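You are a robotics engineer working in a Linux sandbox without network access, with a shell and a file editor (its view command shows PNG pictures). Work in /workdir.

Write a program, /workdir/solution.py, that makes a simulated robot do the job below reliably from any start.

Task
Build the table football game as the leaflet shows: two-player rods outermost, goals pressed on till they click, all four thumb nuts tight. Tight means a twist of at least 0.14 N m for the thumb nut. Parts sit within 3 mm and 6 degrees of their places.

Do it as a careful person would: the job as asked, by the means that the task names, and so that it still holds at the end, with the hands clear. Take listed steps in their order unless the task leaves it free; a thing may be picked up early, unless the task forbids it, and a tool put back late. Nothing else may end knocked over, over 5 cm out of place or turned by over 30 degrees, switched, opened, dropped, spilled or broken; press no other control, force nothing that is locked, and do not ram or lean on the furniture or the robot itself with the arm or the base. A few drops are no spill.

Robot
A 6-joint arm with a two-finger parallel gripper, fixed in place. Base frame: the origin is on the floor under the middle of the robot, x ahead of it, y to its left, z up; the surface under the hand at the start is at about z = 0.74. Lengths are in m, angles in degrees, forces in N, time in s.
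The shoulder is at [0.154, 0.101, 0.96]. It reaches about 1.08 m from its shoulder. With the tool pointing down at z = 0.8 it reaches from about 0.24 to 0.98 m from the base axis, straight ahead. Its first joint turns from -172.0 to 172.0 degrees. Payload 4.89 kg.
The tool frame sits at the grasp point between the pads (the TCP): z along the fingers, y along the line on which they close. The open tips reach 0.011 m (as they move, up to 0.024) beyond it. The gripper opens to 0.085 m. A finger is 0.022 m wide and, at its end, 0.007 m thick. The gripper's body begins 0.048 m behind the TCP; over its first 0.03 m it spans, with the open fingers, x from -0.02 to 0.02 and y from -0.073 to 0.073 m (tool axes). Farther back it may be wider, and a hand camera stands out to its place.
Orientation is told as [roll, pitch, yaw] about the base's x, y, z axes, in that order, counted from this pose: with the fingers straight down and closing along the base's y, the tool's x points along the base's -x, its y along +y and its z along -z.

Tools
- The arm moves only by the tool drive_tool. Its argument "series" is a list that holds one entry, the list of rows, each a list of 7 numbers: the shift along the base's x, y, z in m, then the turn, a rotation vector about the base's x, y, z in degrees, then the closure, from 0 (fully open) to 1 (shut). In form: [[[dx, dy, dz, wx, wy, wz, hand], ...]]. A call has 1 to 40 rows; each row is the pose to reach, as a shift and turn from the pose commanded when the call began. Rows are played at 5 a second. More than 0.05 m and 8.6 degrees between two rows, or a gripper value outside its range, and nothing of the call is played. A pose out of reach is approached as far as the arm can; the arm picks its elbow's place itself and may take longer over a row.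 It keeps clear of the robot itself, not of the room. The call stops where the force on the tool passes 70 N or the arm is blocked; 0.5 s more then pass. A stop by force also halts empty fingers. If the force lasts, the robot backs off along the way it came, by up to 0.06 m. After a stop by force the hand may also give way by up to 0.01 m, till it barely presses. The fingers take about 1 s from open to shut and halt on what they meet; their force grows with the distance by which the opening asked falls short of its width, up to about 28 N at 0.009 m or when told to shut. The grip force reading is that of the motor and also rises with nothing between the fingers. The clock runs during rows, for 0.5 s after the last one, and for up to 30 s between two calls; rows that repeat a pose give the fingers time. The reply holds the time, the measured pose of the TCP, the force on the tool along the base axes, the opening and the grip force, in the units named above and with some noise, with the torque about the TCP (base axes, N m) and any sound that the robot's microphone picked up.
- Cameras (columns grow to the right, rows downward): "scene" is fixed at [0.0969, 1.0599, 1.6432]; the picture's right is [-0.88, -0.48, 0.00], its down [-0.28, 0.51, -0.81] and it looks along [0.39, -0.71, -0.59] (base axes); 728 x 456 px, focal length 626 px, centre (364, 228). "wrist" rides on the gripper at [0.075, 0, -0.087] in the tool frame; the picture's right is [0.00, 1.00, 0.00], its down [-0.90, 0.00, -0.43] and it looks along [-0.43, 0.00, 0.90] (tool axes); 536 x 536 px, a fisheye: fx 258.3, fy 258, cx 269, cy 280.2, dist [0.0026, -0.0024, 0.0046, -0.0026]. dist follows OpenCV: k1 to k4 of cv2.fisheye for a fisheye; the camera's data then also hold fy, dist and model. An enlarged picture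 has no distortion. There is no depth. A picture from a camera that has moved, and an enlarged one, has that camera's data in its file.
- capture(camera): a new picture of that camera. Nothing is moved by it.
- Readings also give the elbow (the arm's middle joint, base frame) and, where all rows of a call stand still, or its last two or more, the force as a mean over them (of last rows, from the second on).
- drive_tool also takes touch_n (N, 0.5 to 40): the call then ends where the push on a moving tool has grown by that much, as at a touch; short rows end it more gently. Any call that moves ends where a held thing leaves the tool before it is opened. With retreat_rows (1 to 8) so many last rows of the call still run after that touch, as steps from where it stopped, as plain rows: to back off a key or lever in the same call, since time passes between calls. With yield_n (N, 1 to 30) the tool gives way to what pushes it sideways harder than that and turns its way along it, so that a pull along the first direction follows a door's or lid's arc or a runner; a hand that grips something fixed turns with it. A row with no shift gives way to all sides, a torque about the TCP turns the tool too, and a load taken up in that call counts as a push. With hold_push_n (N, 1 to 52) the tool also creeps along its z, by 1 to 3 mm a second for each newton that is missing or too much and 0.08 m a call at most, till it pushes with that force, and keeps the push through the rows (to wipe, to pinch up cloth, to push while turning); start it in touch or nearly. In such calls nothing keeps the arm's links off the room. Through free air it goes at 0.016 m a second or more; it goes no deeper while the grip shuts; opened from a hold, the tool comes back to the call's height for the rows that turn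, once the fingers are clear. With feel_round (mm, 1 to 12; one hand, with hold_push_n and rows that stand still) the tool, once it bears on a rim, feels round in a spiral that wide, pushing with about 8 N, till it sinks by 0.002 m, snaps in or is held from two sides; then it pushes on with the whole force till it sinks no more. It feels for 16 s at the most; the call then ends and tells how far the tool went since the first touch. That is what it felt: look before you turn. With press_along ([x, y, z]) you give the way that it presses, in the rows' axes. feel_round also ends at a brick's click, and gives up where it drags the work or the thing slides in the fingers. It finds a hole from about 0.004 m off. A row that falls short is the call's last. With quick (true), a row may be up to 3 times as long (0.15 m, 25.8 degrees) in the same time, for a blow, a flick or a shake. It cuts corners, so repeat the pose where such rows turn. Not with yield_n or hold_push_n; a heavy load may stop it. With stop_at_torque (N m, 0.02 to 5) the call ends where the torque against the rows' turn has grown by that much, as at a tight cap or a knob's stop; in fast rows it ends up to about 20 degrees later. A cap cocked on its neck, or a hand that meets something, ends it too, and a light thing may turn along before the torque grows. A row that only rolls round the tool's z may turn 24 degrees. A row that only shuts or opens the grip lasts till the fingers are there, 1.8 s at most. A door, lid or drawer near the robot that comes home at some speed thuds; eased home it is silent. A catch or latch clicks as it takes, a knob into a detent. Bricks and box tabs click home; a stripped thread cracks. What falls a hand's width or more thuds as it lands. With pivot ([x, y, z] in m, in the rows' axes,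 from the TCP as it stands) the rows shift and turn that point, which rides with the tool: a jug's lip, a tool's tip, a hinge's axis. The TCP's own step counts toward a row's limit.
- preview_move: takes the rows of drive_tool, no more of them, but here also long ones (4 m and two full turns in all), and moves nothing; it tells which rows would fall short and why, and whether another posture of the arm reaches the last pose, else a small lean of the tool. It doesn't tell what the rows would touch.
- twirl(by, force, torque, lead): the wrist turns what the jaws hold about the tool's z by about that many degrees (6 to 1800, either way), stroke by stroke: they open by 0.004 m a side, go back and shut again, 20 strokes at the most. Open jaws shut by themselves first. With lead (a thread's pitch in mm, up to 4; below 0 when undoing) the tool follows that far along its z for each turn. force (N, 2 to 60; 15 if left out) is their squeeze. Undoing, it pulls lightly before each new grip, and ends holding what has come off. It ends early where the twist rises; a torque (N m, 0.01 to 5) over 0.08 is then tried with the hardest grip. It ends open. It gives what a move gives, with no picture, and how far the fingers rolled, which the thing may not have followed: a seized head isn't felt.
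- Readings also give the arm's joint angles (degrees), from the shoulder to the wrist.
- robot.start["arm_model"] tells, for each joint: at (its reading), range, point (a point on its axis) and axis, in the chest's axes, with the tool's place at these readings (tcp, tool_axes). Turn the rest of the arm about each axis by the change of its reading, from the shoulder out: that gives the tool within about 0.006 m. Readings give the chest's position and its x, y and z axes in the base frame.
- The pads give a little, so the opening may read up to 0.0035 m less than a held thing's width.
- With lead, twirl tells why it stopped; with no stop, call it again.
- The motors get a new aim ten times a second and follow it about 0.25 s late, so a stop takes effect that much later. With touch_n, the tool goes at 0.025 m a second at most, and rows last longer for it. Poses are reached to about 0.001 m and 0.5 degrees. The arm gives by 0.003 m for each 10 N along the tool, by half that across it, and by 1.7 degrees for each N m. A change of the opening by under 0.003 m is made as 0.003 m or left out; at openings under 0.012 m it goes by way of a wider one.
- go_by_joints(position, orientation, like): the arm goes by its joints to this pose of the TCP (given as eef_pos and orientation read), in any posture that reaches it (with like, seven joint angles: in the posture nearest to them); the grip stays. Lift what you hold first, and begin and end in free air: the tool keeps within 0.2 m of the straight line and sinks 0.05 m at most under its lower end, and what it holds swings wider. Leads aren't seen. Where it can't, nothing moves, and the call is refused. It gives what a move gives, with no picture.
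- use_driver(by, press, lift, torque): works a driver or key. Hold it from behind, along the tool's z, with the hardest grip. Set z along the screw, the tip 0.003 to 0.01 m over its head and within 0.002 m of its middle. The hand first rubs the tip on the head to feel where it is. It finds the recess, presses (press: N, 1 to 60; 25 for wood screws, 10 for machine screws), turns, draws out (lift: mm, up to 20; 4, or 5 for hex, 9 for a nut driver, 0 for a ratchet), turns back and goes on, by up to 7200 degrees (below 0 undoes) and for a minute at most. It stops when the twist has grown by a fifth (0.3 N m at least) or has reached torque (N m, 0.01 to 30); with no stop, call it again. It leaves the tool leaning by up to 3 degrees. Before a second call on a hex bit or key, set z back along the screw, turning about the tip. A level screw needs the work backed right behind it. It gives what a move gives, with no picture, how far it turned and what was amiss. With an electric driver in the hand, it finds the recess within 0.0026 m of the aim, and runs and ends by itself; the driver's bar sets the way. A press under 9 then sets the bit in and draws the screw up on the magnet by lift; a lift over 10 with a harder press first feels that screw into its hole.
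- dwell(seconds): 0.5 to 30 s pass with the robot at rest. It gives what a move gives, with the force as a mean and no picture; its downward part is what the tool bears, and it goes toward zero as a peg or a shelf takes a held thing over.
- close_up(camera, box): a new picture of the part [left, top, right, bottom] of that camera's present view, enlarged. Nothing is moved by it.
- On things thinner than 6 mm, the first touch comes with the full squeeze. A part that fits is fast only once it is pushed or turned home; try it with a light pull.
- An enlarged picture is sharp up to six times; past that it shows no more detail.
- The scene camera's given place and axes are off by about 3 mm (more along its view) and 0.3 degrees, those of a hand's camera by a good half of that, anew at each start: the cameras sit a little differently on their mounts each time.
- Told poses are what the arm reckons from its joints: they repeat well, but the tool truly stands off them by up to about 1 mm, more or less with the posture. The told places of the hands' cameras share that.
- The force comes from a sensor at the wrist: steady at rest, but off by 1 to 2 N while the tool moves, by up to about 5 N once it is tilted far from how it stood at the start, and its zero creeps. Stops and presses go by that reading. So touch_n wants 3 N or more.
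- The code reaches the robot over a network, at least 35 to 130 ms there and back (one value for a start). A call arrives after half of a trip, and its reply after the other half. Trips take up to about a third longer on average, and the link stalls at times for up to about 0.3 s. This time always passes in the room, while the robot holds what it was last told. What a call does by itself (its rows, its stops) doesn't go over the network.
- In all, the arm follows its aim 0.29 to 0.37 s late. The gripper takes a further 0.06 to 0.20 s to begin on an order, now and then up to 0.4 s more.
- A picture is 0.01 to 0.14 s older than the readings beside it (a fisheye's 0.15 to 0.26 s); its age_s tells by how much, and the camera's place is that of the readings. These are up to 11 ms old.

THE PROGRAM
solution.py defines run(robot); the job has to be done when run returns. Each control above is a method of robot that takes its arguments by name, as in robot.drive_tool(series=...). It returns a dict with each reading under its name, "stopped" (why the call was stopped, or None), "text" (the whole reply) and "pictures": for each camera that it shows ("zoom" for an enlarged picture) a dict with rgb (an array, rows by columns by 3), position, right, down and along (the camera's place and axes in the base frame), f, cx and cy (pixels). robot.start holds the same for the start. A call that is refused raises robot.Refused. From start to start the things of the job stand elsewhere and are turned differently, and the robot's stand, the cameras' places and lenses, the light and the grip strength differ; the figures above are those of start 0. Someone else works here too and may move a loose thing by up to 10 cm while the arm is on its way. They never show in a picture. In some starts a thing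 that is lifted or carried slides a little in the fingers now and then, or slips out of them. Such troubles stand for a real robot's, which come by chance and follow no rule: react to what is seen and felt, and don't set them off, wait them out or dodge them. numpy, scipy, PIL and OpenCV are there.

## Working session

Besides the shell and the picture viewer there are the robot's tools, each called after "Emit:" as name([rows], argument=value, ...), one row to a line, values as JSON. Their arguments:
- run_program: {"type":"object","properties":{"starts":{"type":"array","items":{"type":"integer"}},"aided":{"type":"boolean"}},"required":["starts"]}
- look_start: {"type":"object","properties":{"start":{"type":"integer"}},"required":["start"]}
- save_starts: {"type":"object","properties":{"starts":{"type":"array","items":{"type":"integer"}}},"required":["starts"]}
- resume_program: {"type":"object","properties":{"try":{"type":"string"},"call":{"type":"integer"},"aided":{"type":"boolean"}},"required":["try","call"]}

Start 0 reads:
time: 0.0
eef_pos: [0.4212, -0.1519, 1.0441]
orientation: [0.1, 0.0, 0.0]
force: [0.0, 0.0, 0.0]
ft_torque: [0.0, 0.0, 0.0]
width: 0.0853
finger_force: 0.0
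joint angles: [-42.8, -15.6, 0.0, 117.8, 102.1, 89.9, -42.9]
elbow: [-0.0191, 0.083, 1.3689]
chest position: [0.0001, 0.0001, 0.96]
chest axes: [[1.0, 0.0, 0.0], [0.0, 1.0, 0.0], [0.0, 0.0, 1.0]]
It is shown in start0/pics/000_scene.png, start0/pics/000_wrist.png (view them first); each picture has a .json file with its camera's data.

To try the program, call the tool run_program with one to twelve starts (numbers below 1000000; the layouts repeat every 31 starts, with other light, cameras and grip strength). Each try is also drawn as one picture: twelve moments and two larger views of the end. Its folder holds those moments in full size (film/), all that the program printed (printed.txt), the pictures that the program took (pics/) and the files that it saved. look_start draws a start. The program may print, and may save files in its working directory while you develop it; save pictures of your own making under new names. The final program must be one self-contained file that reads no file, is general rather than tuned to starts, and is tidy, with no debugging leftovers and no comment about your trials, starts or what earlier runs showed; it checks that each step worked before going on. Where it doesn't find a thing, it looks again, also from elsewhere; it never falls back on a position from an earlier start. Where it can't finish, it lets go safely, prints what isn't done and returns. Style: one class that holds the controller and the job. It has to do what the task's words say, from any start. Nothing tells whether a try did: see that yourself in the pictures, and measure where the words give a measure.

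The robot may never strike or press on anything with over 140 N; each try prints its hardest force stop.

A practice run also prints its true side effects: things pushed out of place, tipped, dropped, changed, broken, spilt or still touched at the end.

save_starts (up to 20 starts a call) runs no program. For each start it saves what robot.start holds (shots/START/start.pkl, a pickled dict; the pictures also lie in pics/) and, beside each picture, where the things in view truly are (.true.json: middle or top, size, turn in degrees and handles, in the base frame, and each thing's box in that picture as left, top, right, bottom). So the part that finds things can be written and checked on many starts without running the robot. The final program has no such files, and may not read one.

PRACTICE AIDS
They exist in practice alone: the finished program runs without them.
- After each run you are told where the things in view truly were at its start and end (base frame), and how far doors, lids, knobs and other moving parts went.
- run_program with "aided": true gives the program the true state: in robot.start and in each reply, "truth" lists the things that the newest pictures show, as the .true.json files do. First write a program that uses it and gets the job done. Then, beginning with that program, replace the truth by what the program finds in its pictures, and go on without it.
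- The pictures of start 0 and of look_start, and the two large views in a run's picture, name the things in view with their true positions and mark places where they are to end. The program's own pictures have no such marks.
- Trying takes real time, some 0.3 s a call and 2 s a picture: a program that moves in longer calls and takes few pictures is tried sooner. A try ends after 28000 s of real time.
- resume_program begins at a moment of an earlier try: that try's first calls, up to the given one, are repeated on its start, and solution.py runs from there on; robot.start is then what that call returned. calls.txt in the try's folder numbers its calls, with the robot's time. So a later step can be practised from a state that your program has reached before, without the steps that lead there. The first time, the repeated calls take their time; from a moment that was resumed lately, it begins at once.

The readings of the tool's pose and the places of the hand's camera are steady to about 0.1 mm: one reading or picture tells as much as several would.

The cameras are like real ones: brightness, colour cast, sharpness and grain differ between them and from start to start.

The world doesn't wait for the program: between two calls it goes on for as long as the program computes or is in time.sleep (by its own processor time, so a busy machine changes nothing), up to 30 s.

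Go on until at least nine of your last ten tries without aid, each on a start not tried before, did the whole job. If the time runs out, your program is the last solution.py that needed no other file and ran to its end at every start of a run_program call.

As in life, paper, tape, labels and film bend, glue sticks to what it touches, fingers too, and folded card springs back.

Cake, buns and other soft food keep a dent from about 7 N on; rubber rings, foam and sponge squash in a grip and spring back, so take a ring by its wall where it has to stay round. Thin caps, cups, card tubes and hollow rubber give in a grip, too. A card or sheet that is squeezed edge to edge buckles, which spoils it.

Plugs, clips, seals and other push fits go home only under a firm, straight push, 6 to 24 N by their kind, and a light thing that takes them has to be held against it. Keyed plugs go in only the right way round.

```bash
cd /workdir && ls -laR . | head -50 && cat start0/pics/*.json && nproc && free -g && python3 -c "import cv2, scipy, numpy; print(cv2.__version__, scipy.__version__, numpy.__version__)"
```

```text
.:
total 16
drwxr-xr-x  4 agent agent 4096 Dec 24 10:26 .
drwxr-xr-x 22 root  root  4096 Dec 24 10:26 ..
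drwxr-xr-x  2 agent agent 4096 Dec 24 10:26 pics
drwxr-xr-x  3 agent agent 4096 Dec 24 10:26 start0

./pics:
total 8
drwxr-xr-x 2 agent agent 4096 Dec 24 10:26 .
drwxr-xr-x 4 agent agent 4096 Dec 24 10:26 ..

./start0:
total 12
drwxr-xr-x 3 agent agent 4096 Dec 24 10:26 .
drwxr-xr-x 4 agent agent 4096 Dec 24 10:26 ..
drwxr-xr-x 2 agent agent 4096 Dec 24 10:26 pics

./start0/pics:
total 900
drwxr-xr-x 2 agent agent   4096 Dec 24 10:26 .
drwxr-xr-x 3 agent agent   4096 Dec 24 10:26 ..
-rw-r--r-- 1 agent agent    199 Jan  1  1970 000_scene.json
-rw-r--r-- 1 agent agent 542428 Jan  1  1970 000_scene.png
-rw-r--r-- 1 agent agent    271 Jan  1  1970 000_wrist.json
-rw-r--r-- 1 agent agent 357940 Jan  1  1970 000_wrist.png
{"position": [0.0969, 1.0599, 1.6432], "right": [-0.8777, -0.4792, 0.0], "down": [-0.2805, 0.5137, -0.8108], "along": [0.3885, -0.7117, -0.5853], "f": 626.4, "cx": 364.0, "cy": 228.0, "age_s": 0.078}{"position": [0.3454, -0.1519, 1.1312], "right": [-0.0009, 1.0, 0.0013], "down": [0.903, 0.0003, 0.4295], "along": [0.4295, 0.0016, -0.903], "f": 258.3, "cx": 269.0, "cy": 280.2, "fy": 258.0, "dist": [0.0026, -0.0024, 0.0046, -0.0026], "model": "fisheye", "age_s": 0.224}2
               total        used        free      shared  buff/cache   available
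Mem:               3           0           3           0           0           3
Swap:              0           0           0
4.12.0 1.16.1 2.3.5
```

View /workdir/start0/pics/000_scene.png

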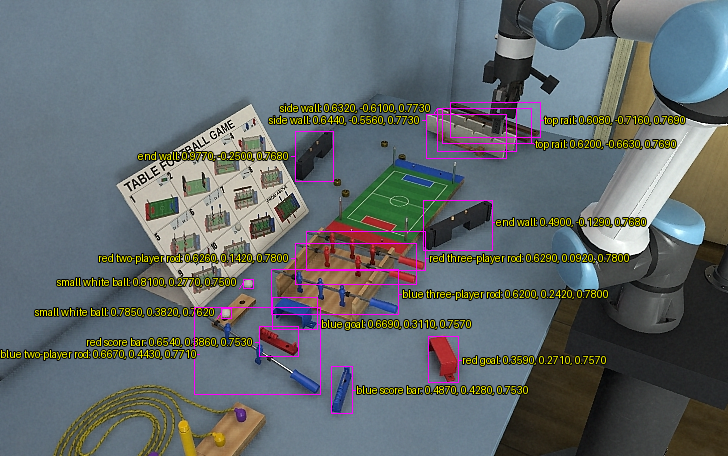

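View /workdir/start0/pics/000_wrist.png

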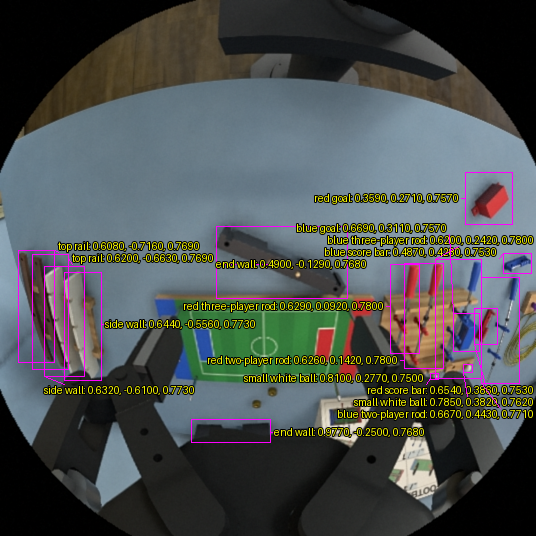

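Emit:
save_starts(starts=[0,1,2,3,4,5,6,7,8,9,10,11,12,13,14,15,16,17,18,19])

```text
shots/0: start.pkl, pics/000_scene.true.json, pics/000_wrist.true.json
shots/1: start.pkl, pics/000_scene.true.json, pics/000_wrist.true.json
shots/2: start.pkl, pics/000_scene.true.json, pics/000_wrist.true.json
shots/3: start.pkl, pics/000_scene.true.json, pics/000_wrist.true.json
shots/4: start.pkl, pics/000_scene.true.json, pics/000_wrist.true.json
shots/5: start.pkl, pics/000_scene.true.json, pics/000_wrist.true.json
shots/6: start.pkl, pics/000_scene.true.json, pics/000_wrist.true.json
shots/7: start.pkl, pics/000_scene.true.json, pics/000_wrist.true.json
shots/8: start.pkl, pics/000_scene.true.json, pics/000_wrist.true.json
shots/9: start.pkl, pics/000_scene.true.json, pics/000_wrist.true.json
shots/10: start.pkl, pics/000_scene.true.json, pics/000_wrist.true.json
shots/11: start.pkl, pics/000_scene.true.json, pics/000_wrist.true.json
shots/12: start.pkl, pics/000_scene.true.json, pics/000_wrist.true.json
shots/13: start.pkl, pics/000_scene.true.json, pics/000_wrist.true.json
shots/14: start.pkl, pics/000_scene.true.json, pics/000_wrist.true.json
shots/15: start.pkl, pics/000_scene.true.json, pics/000_wrist.true.json
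shots/16: start.pkl, pics/000_scene.true.json, pics/000_wrist.true.json
shots/17: start.pkl, pics/000_scene.true.json, pics/000_wrist.true.json
shots/18: start.pkl, pics/000_scene.true.json, pics/000_wrist.true.json
shots/19: start.pkl, pics/000_scene.true.json, pics/000_wrist.true.json
```

```bash
cd /workdir && cat > solution.py <<'E'
import pickle
def run(robot):
    s=robot.start
    print({k:v for k,v in s.items() if k!='pictures'})
    for box in ([110,90,320,310],[115,150,215,250],[180,110,290,220],[160,210,260,310],[220,170,320,270],[320,130,480,260],[410,85,550,175],[260,220,440,340],[190,270,330,400],[420,190,500,260],[420,330,470,390],[285,120,345,190]):
        r=robot.close_up(camera='scene',box=box)
        print(r['text'])
E
```

```text
(no output)
```

Emit:
run_program(starts=[0], aided=true)

```text
start 0: the program ran to its end; ended at 2 s after 12 calls; force stops 0; side effects: none; picture: runs/002_start0/film.png
truly, at the start (base frame, m): end wall middle [0.977, -0.25, 0.768], turned 8.0 degrees; side wall middle [0.644, -0.556, 0.773], turned -13.0 degrees; top rail middle [0.62, -0.663, 0.769], turned -13.0 degrees; red score bar middle [0.654, 0.386, 0.753], turned 87.0 degrees; small white ball middle [0.81, 0.277, 0.75], turned 122.0 degrees; end wall middle [0.49, -0.129, 0.768], turned 156.0 degrees; side wall middle [0.632, -0.61, 0.773], turned -13.0 degrees; top rail middle [0.608, -0.716, 0.769], turned -13.0 degrees; blue score bar middle [0.487, 0.428, 0.753], turned -164.0 degrees; small white ball middle [0.785, 0.382, 0.762], turned -95.0 degrees; red two-player rod middle [0.626, 0.142, 0.78], turned -86.0 degrees; blue three-player rod middle [0.62, 0.242, 0.78], turned -86.0 degrees; red three-player rod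 middle [0.629, 0.092, 0.78], turned -86.0 degrees; blue two-player rod middle [0.667, 0.443, 0.771], turned -92.0 degrees; red goal middle [0.359, 0.271, 0.757], turned 43.0 degrees; blue goal middle [0.669, 0.311, 0.757], turned -88.0 degrees
truly, at the end (base frame, m): end wall middle [0.977, -0.25, 0.768], turned 8.0 degrees; side wall middle [0.644, -0.556, 0.773], turned -13.0 degrees; top rail middle [0.62, -0.663, 0.769], turned -13.0 degrees; red score bar middle [0.654, 0.386, 0.753], turned 87.0 degrees; small white ball middle [0.81, 0.277, 0.75], turned 122.0 degrees; end wall middle [0.49, -0.129, 0.768], turned 156.0 degrees; side wall middle [0.632, -0.61, 0.773], turned -13.0 degrees; top rail middle [0.608, -0.716, 0.769], turned -13.0 degrees; blue score bar middle [0.487, 0.428, 0.753], turned -164.0 degrees; small white ball middle [0.785, 0.382, 0.762], turned -95.0 degrees; red two-player rod middle [0.626, 0.142, 0.78], turned -86.0 degrees; blue three-player rod middle [0.62, 0.242, 0.78], turned -86.0 degrees; red three-player rod middle [0.629, 0.092, 0.78], turned -86.0 degrees; blue two-player rod middle [0.667, 0.443, 0.771], turned -92.0 degrees; red goal middle [0.359, 0.271, 0.757], turned 43.0 degrees; blue goal middle [0.669, 0.311, 0.757], turned -88.0 degrees
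'tilt': 0, 'foot_top_z': [0.764, 0.774]}, {'name': 'blue score bar', 'centre': [0.487, 0.428, 0.753], 'size': [0.016, 0.084, 0.026], 'yaw': -164.0, 'tilt': 0, 'foot_top_z': [0.74, 0.766]}, {'name': 'small white ball', 'centre': [0.785, 0.382, 0.762], 'size': [0.02, 0.02, 0.02], 'yaw': -95.0, 'tilt': 0, 'foot_top_z': [0.752, 0.772]}, {'name': 'red two-player rod', 'centre': [0.626, 0.142, 0.78], 'size': [0.018, 0.288, 0.055], 'yaw': -86.0, 'tilt': 0, 'foot_top_z': [0.752, 0.808]}, {'name': 'blue three-player rod', 'centre': [0.62, 0.242, 0.78], 'size': [0.018, 0.288, 0.055], 'yaw': -86.0, 'tilt': 0, 'foot_top_z': [0.752, 0.808]}, {'name': 'red three-player rod', 'centre': [0.629, 0.092, 0.78], 'size': [0.018, 0.288, 0.055], 'yaw': -86.0, 'tilt': 0, 'foot_top_z': [0.752, 0.808]}, {'name': 'blue two-player rod', 'centre': [0.667, 0.443, 0.771], 'size': [0.018, 0.288, 0.055], 'yaw': -92.0, 'tilt': 13, 'foot_top_z': [0.712, 0.83]}, {'name': 'red goal', 'centre': [0.359, 0.271, 0.757], 'size': [0.032, 0.098, 0.034], 'yaw': 43.0, 'tilt': 0, 'foot_top_z': [0.74, 0.774]}, {'name': 'blue goal', 'centre': [0.669, 0.311, 0.757], 'size': [0.032, 0.098, 0.034], 'yaw': -88.0, 'tilt': 0, 'foot_top_z': [0.74, 0.774]}], 'arm_model': {'at': [-42.85, -15.62, 0.0, 117.83, 102.1, 89.94, -42.87], 'range': [[-170.0, 170.0], [-95.0, 112.0], [0.0, 0.0], [2.0, 164.0], [-66.0, 273.0], [-170.0, 170.0], [-175.0, 175.0]], 'point': [[0.06, 0.0, 0.0], [0.1539, 0.1012, 0.0], [0.1539, 0.1012, 0.0], [-0.0191, 0.0829, 0.4093], [0.2618, -0.1776, 0.3264], [0.3481, -0.0845, 0.3264], [0.4214, -0.1523, 0.2262]], 'axis': [[0.0, 0.0, 1.0], [0.6801, 0.7331, 0.0], [0.0, 0.0, 0.0], [0.6801, 0.7331, 0.0], [-0.6801, -0.7331, 0.0], [-0.7331, 0.6801, 0.002], [-0.0008, 0.0021, -1.0]], 'slides': [False, False, False, False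, False, False, False], 'tcp': [0.4213, -0.152, 0.0841], 'tool_axes': [[-1.0, -0.0004, 0.0008], [-0.0004, 1.0, 0.0021], [-0.0008, 0.0021, -1.0]]}}
2.07 times; it has an f, cx and cy of its own
4.56 times; it has an f, cx and cy of its own
4.15 times; it has an f, cx and cy of its own
4.56 times; it has an f, cx and cy of its own
4.56 times; it has an f, cx and cy of its own
3.51 times; it has an f, cx and cy of its own
5.07 times; it has an f, cx and cy of its own
3.80 times; it has an f, cx and cy of its own
3.51 times; it has an f, cx and cy of its own
6.51 times; it has an f, cx and cy of its own
7.60 times; it has an f, cx and cy of its own
6.51 times; it has an f, cx and cy of its own
```

```bash
cd /workdir && ls -R runs | head -70; cat shots/0/pics/000_scene.true.json; echo; head -c 1500 runs/002_start0/printed.txt
```

```text
runs:
002_start0

runs/002_start0:
calls.txt
film
film.png
pics
printed.txt
solution.py

runs/002_start0/film:
00_0s.png
01_0s.png
02_0s.png
03_0s.png
04_0s.png
05_0s.png
06_2s.png
07_2s.png
08_2s.png
09_2s.png
10_2s.png
11_2s.png

runs/002_start0/pics:
000_scene.json
000_scene.png
000_wrist.json
000_wrist.png
001_zoom.json
001_zoom.png
002_zoom.json
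002_zoom.png
003_zoom.json
003_zoom.png
004_zoom.json
004_zoom.png
005_zoom.json
005_zoom.png
006_zoom.json
006_zoom.png
007_zoom.json
007_zoom.png
008_zoom.json
008_zoom.png
009_zoom.json
009_zoom.png
010_zoom.json
010_zoom.png
011_zoom.json
011_zoom.png
012_zoom.json
012_zoom.png
{"time_s": 0.0, "things": [{"name": "end wall", "centre": [0.977, -0.25, 0.768], "size": [0.022, 0.204, 0.057], "yaw": 8.0, "tilt": 0, "foot_top_z": [0.74, 0.797], "box": [295, 131, 333, 181]}, {"name": "side wall", "centre": [0.644, -0.556, 0.773], "size": [0.277, 0.008, 0.05], "yaw": -13.0, "tilt": 0, "foot_top_z": [0.748, 0.798], "box": [426, 114, 506, 158]}, {"name": "top rail", "centre": [0.62, -0.663, 0.769], "size": [0.312, 0.022, 0.01], "yaw": -13.0, "tilt": 0, "foot_top_z": [0.764, 0.774], "box": [442, 108, 531, 143]}, {"name": "red score bar", "centre": [0.654, 0.386, 0.753], "size": [0.016, 0.084, 0.026], "yaw": 87.0, "tilt": 0, "foot_top_z": [0.74, 0.766], "box": [259, 326, 298, 356]}, {"name": "small white ball", "centre": [0.81, 0.277, 0.75], "size": [0.02, 0.02, 0.02], "yaw": 122.0, "tilt": 0, "foot_top_z": [0.74, 0.76], "box": [243, 279, 253, 288]}, {"name": "end wall", "centre": [0.49, -0.129, 0.768], "size": [0.022, 0.204, 0.057], "yaw": 156.0, "tilt": 0, "foot_top_z": [0.74, 0.797], "box": [423, 200, 492, 250]}, {"name": "side wall", "centre": [0.632, -0.61, 0.773], "size": [0.277, 0.008, 0.05], "yaw": -13.0, "tilt": 0, "foot_top_z": [0.748, 0.798], "box": [437, 108, 516, 151]}, {"name": "top rail", "centre": [0.608, -0.716, 0.769], "size": [0.312, 0.022, 0.01], "yaw": -13.0, "tilt": 0, "foot_top_z": [0.764, 0.774], "box": [450, 102, 540, 137]}, {"name": "blue score bar", "centre": [0.487, 0.428, 0.753], "size": [0.016, 0.084, 0.026], "yaw": -164.0, "tilt": 0, "foot_top_z":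 [0.74, 0.766], "box": [331, 366, 352, 413]}, {"name": "small white ball", "centre": [0.785, 0.382, 0.762], "size": [0.02, 0.02, 0.02], "yaw": -95.0, "tilt": 0, "foot_top_z": [0.752, 0.772], "box": [221, 308, 231, 318]}, {"name": "red two-player rod", "centre": [0.626, 0.142, 0.78], "size": [0.018, 0.288, 0.055], "yaw": -86.0, "tilt": 0, "foot_top_z": [0.752, 0.808], "box": [295, 243, 416, 284]}, {"name": "blue three-player rod", "centre": [0.62, 0.242, 0.78], "size": [0.018, 0.288, 0.055], "yaw": -86.0, "tilt": 0, "foot_top_z": [0.752, 0.808], "box": [271, 269, 398, 314]}, {"name": "red three-player rod", "centre": [0.629, 0.092, 0.78], "size": [0.018, 0.288, 0.055], "yaw": -86.0, "tilt": 0, "foot_top_z": [0.752, 0.808], "box": [306, 231, 425, 270]}, {"name": "blue two-player rod", "centre": [0.667, 0.443, 0.771], "size": [0.018, 0.288, 0.055], "yaw": -92.0, "tilt": 13, "foot_top_z": [0.712, 0.83], "box": [194, 307, 320, 394]}, {"name": "red goal", "centre": [0.359, 0.271, 0.757], "size": [0.032, 0.098, 0.034], "yaw": 43.0, "tilt": 0, "foot_top_z": [0.74, 0.774], "box": [428, 336, 458, 382]}, {"name": "blue goal", "centre": [0.669, 0.311, 0.757], "size": [0.032, 0.098, 0.034], "yaw": -88.0, "tilt": 0, "foot_top_z": [0.74, 0.774], "box": [272, 297, 317, 329]}]}
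{'stopped': None, 'text': 'time: 0.0\neef_pos: [0.4212, -0.1519, 1.0441]\norientation: [0.1, 0.0, 0.0]\nforce: [0.0, 0.0, 0.0]\nft_torque: [0.0, 0.0, 0.0]\nwidth: 0.0853\nfinger_force: 0.0\njoint angles: [-42.8, -15.6, 0.0, 117.8, 102.1, 89.9, -42.9]\nelbow: [-0.0191, 0.083, 1.3689]\nchest position: [0.0001, 0.0001, 0.96]\nchest axes: [[1.0, 0.0, 0.0], [0.0, 1.0, 0.0], [0.0, 0.0, 1.0]]', 'time': 0.0, 'eef_pos': [0.4212, -0.1519, 1.0441], 'orientation': [0.1, 0.0, 0.0], 'force': [0.0, 0.0, 0.0], 'ft_torque': [0.0, 0.0, 0.0], 'width': 0.0853, 'finger_force': 0.0, 'joint angles': [-42.8, -15.6, 0.0, 117.8, 102.1, 89.9, -42.9], 'elbow': [-0.0191, 0.083, 1.3689], 'chest position': [0.0001, 0.0001, 0.96], 'chest axes': [[1.0, 0.0, 0.0], [0.0, 1.0, 0.0], [0.0, 0.0, 1.0]], 'truth': [{'name': 'end wall', 'centre': [0.977, -0.25, 0.768], 'size': [0.022, 0.204, 0.057], 'yaw': 8.0, 'tilt': 0, 'foot_top_z': [0.74, 0.797]}, {'name': 'side wall', 'centre': [0.644, -0.556, 0.773], 'size': [0.277, 0.008, 0.05], 'yaw': -13.0, 'tilt': 0, 'foot_top_z': [0.748, 0.798]}, {'name': 'top rail', 'centre': [0.62, -0.663, 0.769], 'size': [0.312, 0.022, 0.01], 'yaw': -13.0, 'tilt': 0, 'foot_top_z': [0.764, 0.774]}, {'name': 'red score bar', 'centre': [0.654, 0.386, 0.753], 'size': [0.016, 0.084, 0.026], 'yaw': 87.0, 'tilt': 0, 'foot_top_z': [0.74, 0.766]}, {'name': 'small white ball', 'centre': [0.81, 0.277, 0.75], 'size': [0.02, 0.02, 0.02], 'yaw': 122.0, 'tilt': 0, 'foot_top_z': [0.74, 0.76]}, {'name':
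```

View /workdir/runs/002_start0/pics/001_zoom.png

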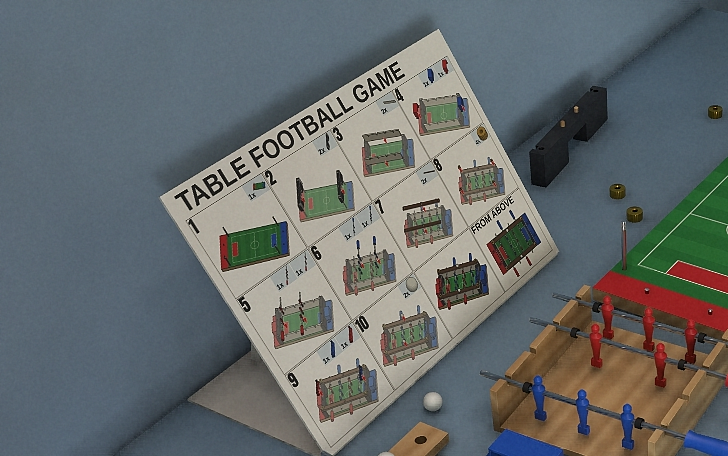

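View /workdir/runs/002_start0/film.png

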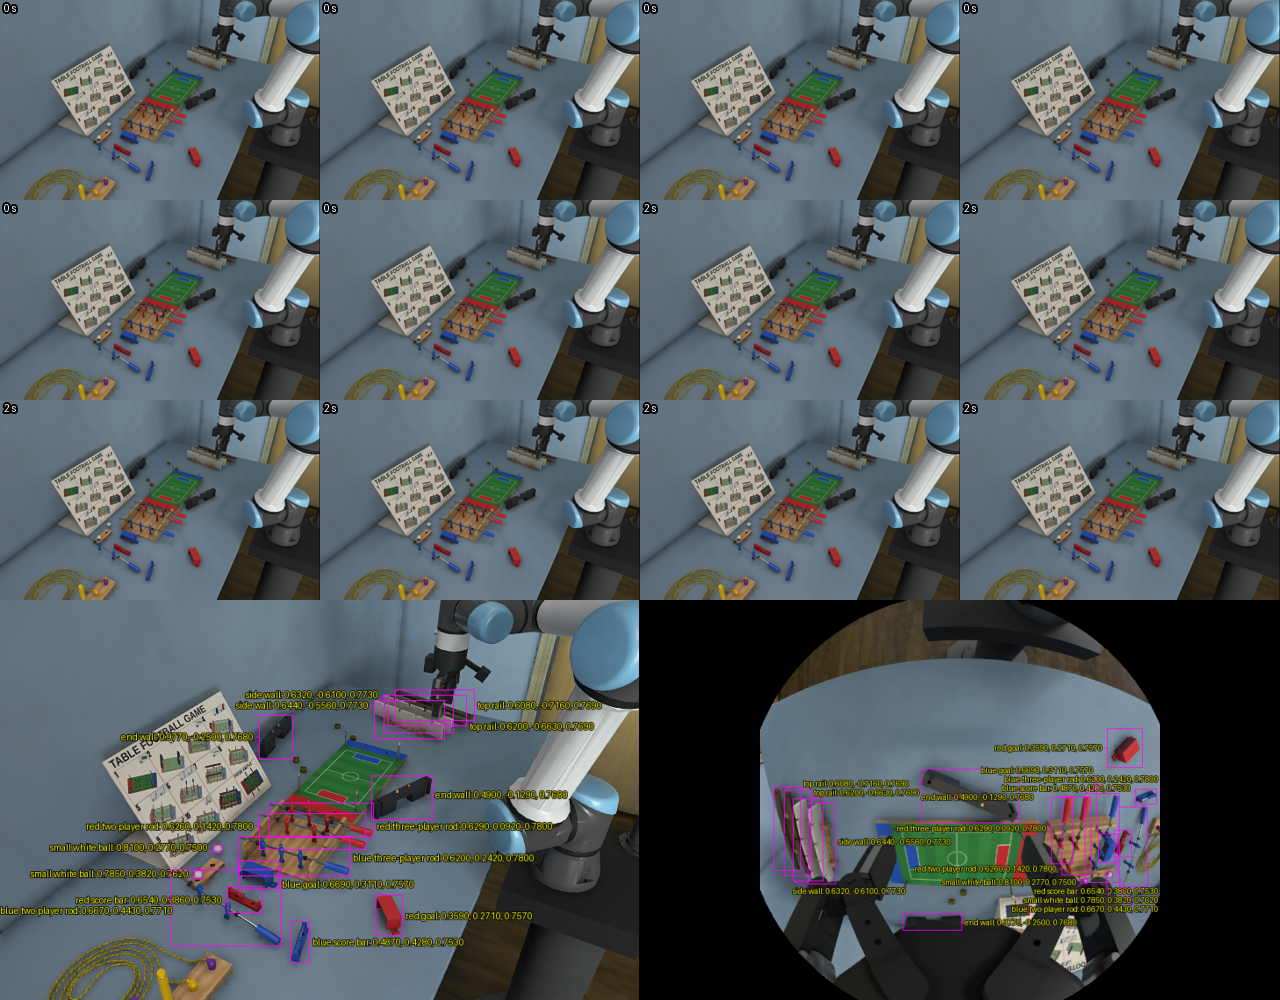

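```bash
cd /workdir && mkdir -p dev && cat > dev/mont.py <<'E'
import sys,cv2,numpy as np
def montage(files,out,cols,scale=1.0,labels=None):
    ims=[cv2.imread(f) if isinstance(f,str) else f for f in files]
    h=max(i.shape[0] for i in ims);w=max(i.shape[1] for i in ims)
    rows=(len(ims)+cols-1)//cols
    M=np.zeros((rows*h,cols*w,3),np.uint8)
    for k,i in enumerate(ims):
        i=i.copy()
        lab=labels[k] if labels else (files[k] if isinstance(files[k],str) else str(k))
        cv2.putText(i,str(lab)[-40:],(5,15),cv2.FONT_HERSHEY_SIMPLEX,0.5,(0,255,255),1)
        M[k//cols*h:k//cols*h+i.shape[0],k%cols*w:k%cols*w+i.shape[1]]=i
    if scale!=1: M=cv2.resize(M,None,fx=scale,fy=scale,interpolation=cv2.INTER_AREA if scale<1 else cv2.INTER_CUBIC)
    cv2.imwrite(out,M)
if __name__=='__main__':
    montage(sys.argv[4:],sys.argv[1],int(sys.argv[2]),float(sys.argv[3]))
E
ls shots/1 shots/1/pics
python3 dev/mont.py dev/m1.png 2 1 shots/{1,2,3,4,5,6}/pics/000_scene.png
python3 dev/mont.py dev/m2.png 2 1 shots/{7,8,9,10,11,12}/pics/000_scene.png
python3 dev/mont.py dev/m3.png 3 1 shots/{1,2,3,4,5,6}/pics/000_wrist.png
python3 dev/mont.py dev/m4.png 2 1 runs/002_start0/pics/00{2,3,4,5}_zoom.png
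```

```text
shots/1:
pics
start.pkl

shots/1/pics:
000_scene.json
000_scene.png
000_scene.true.json
000_wrist.json
000_wrist.png
000_wrist.true.json
```

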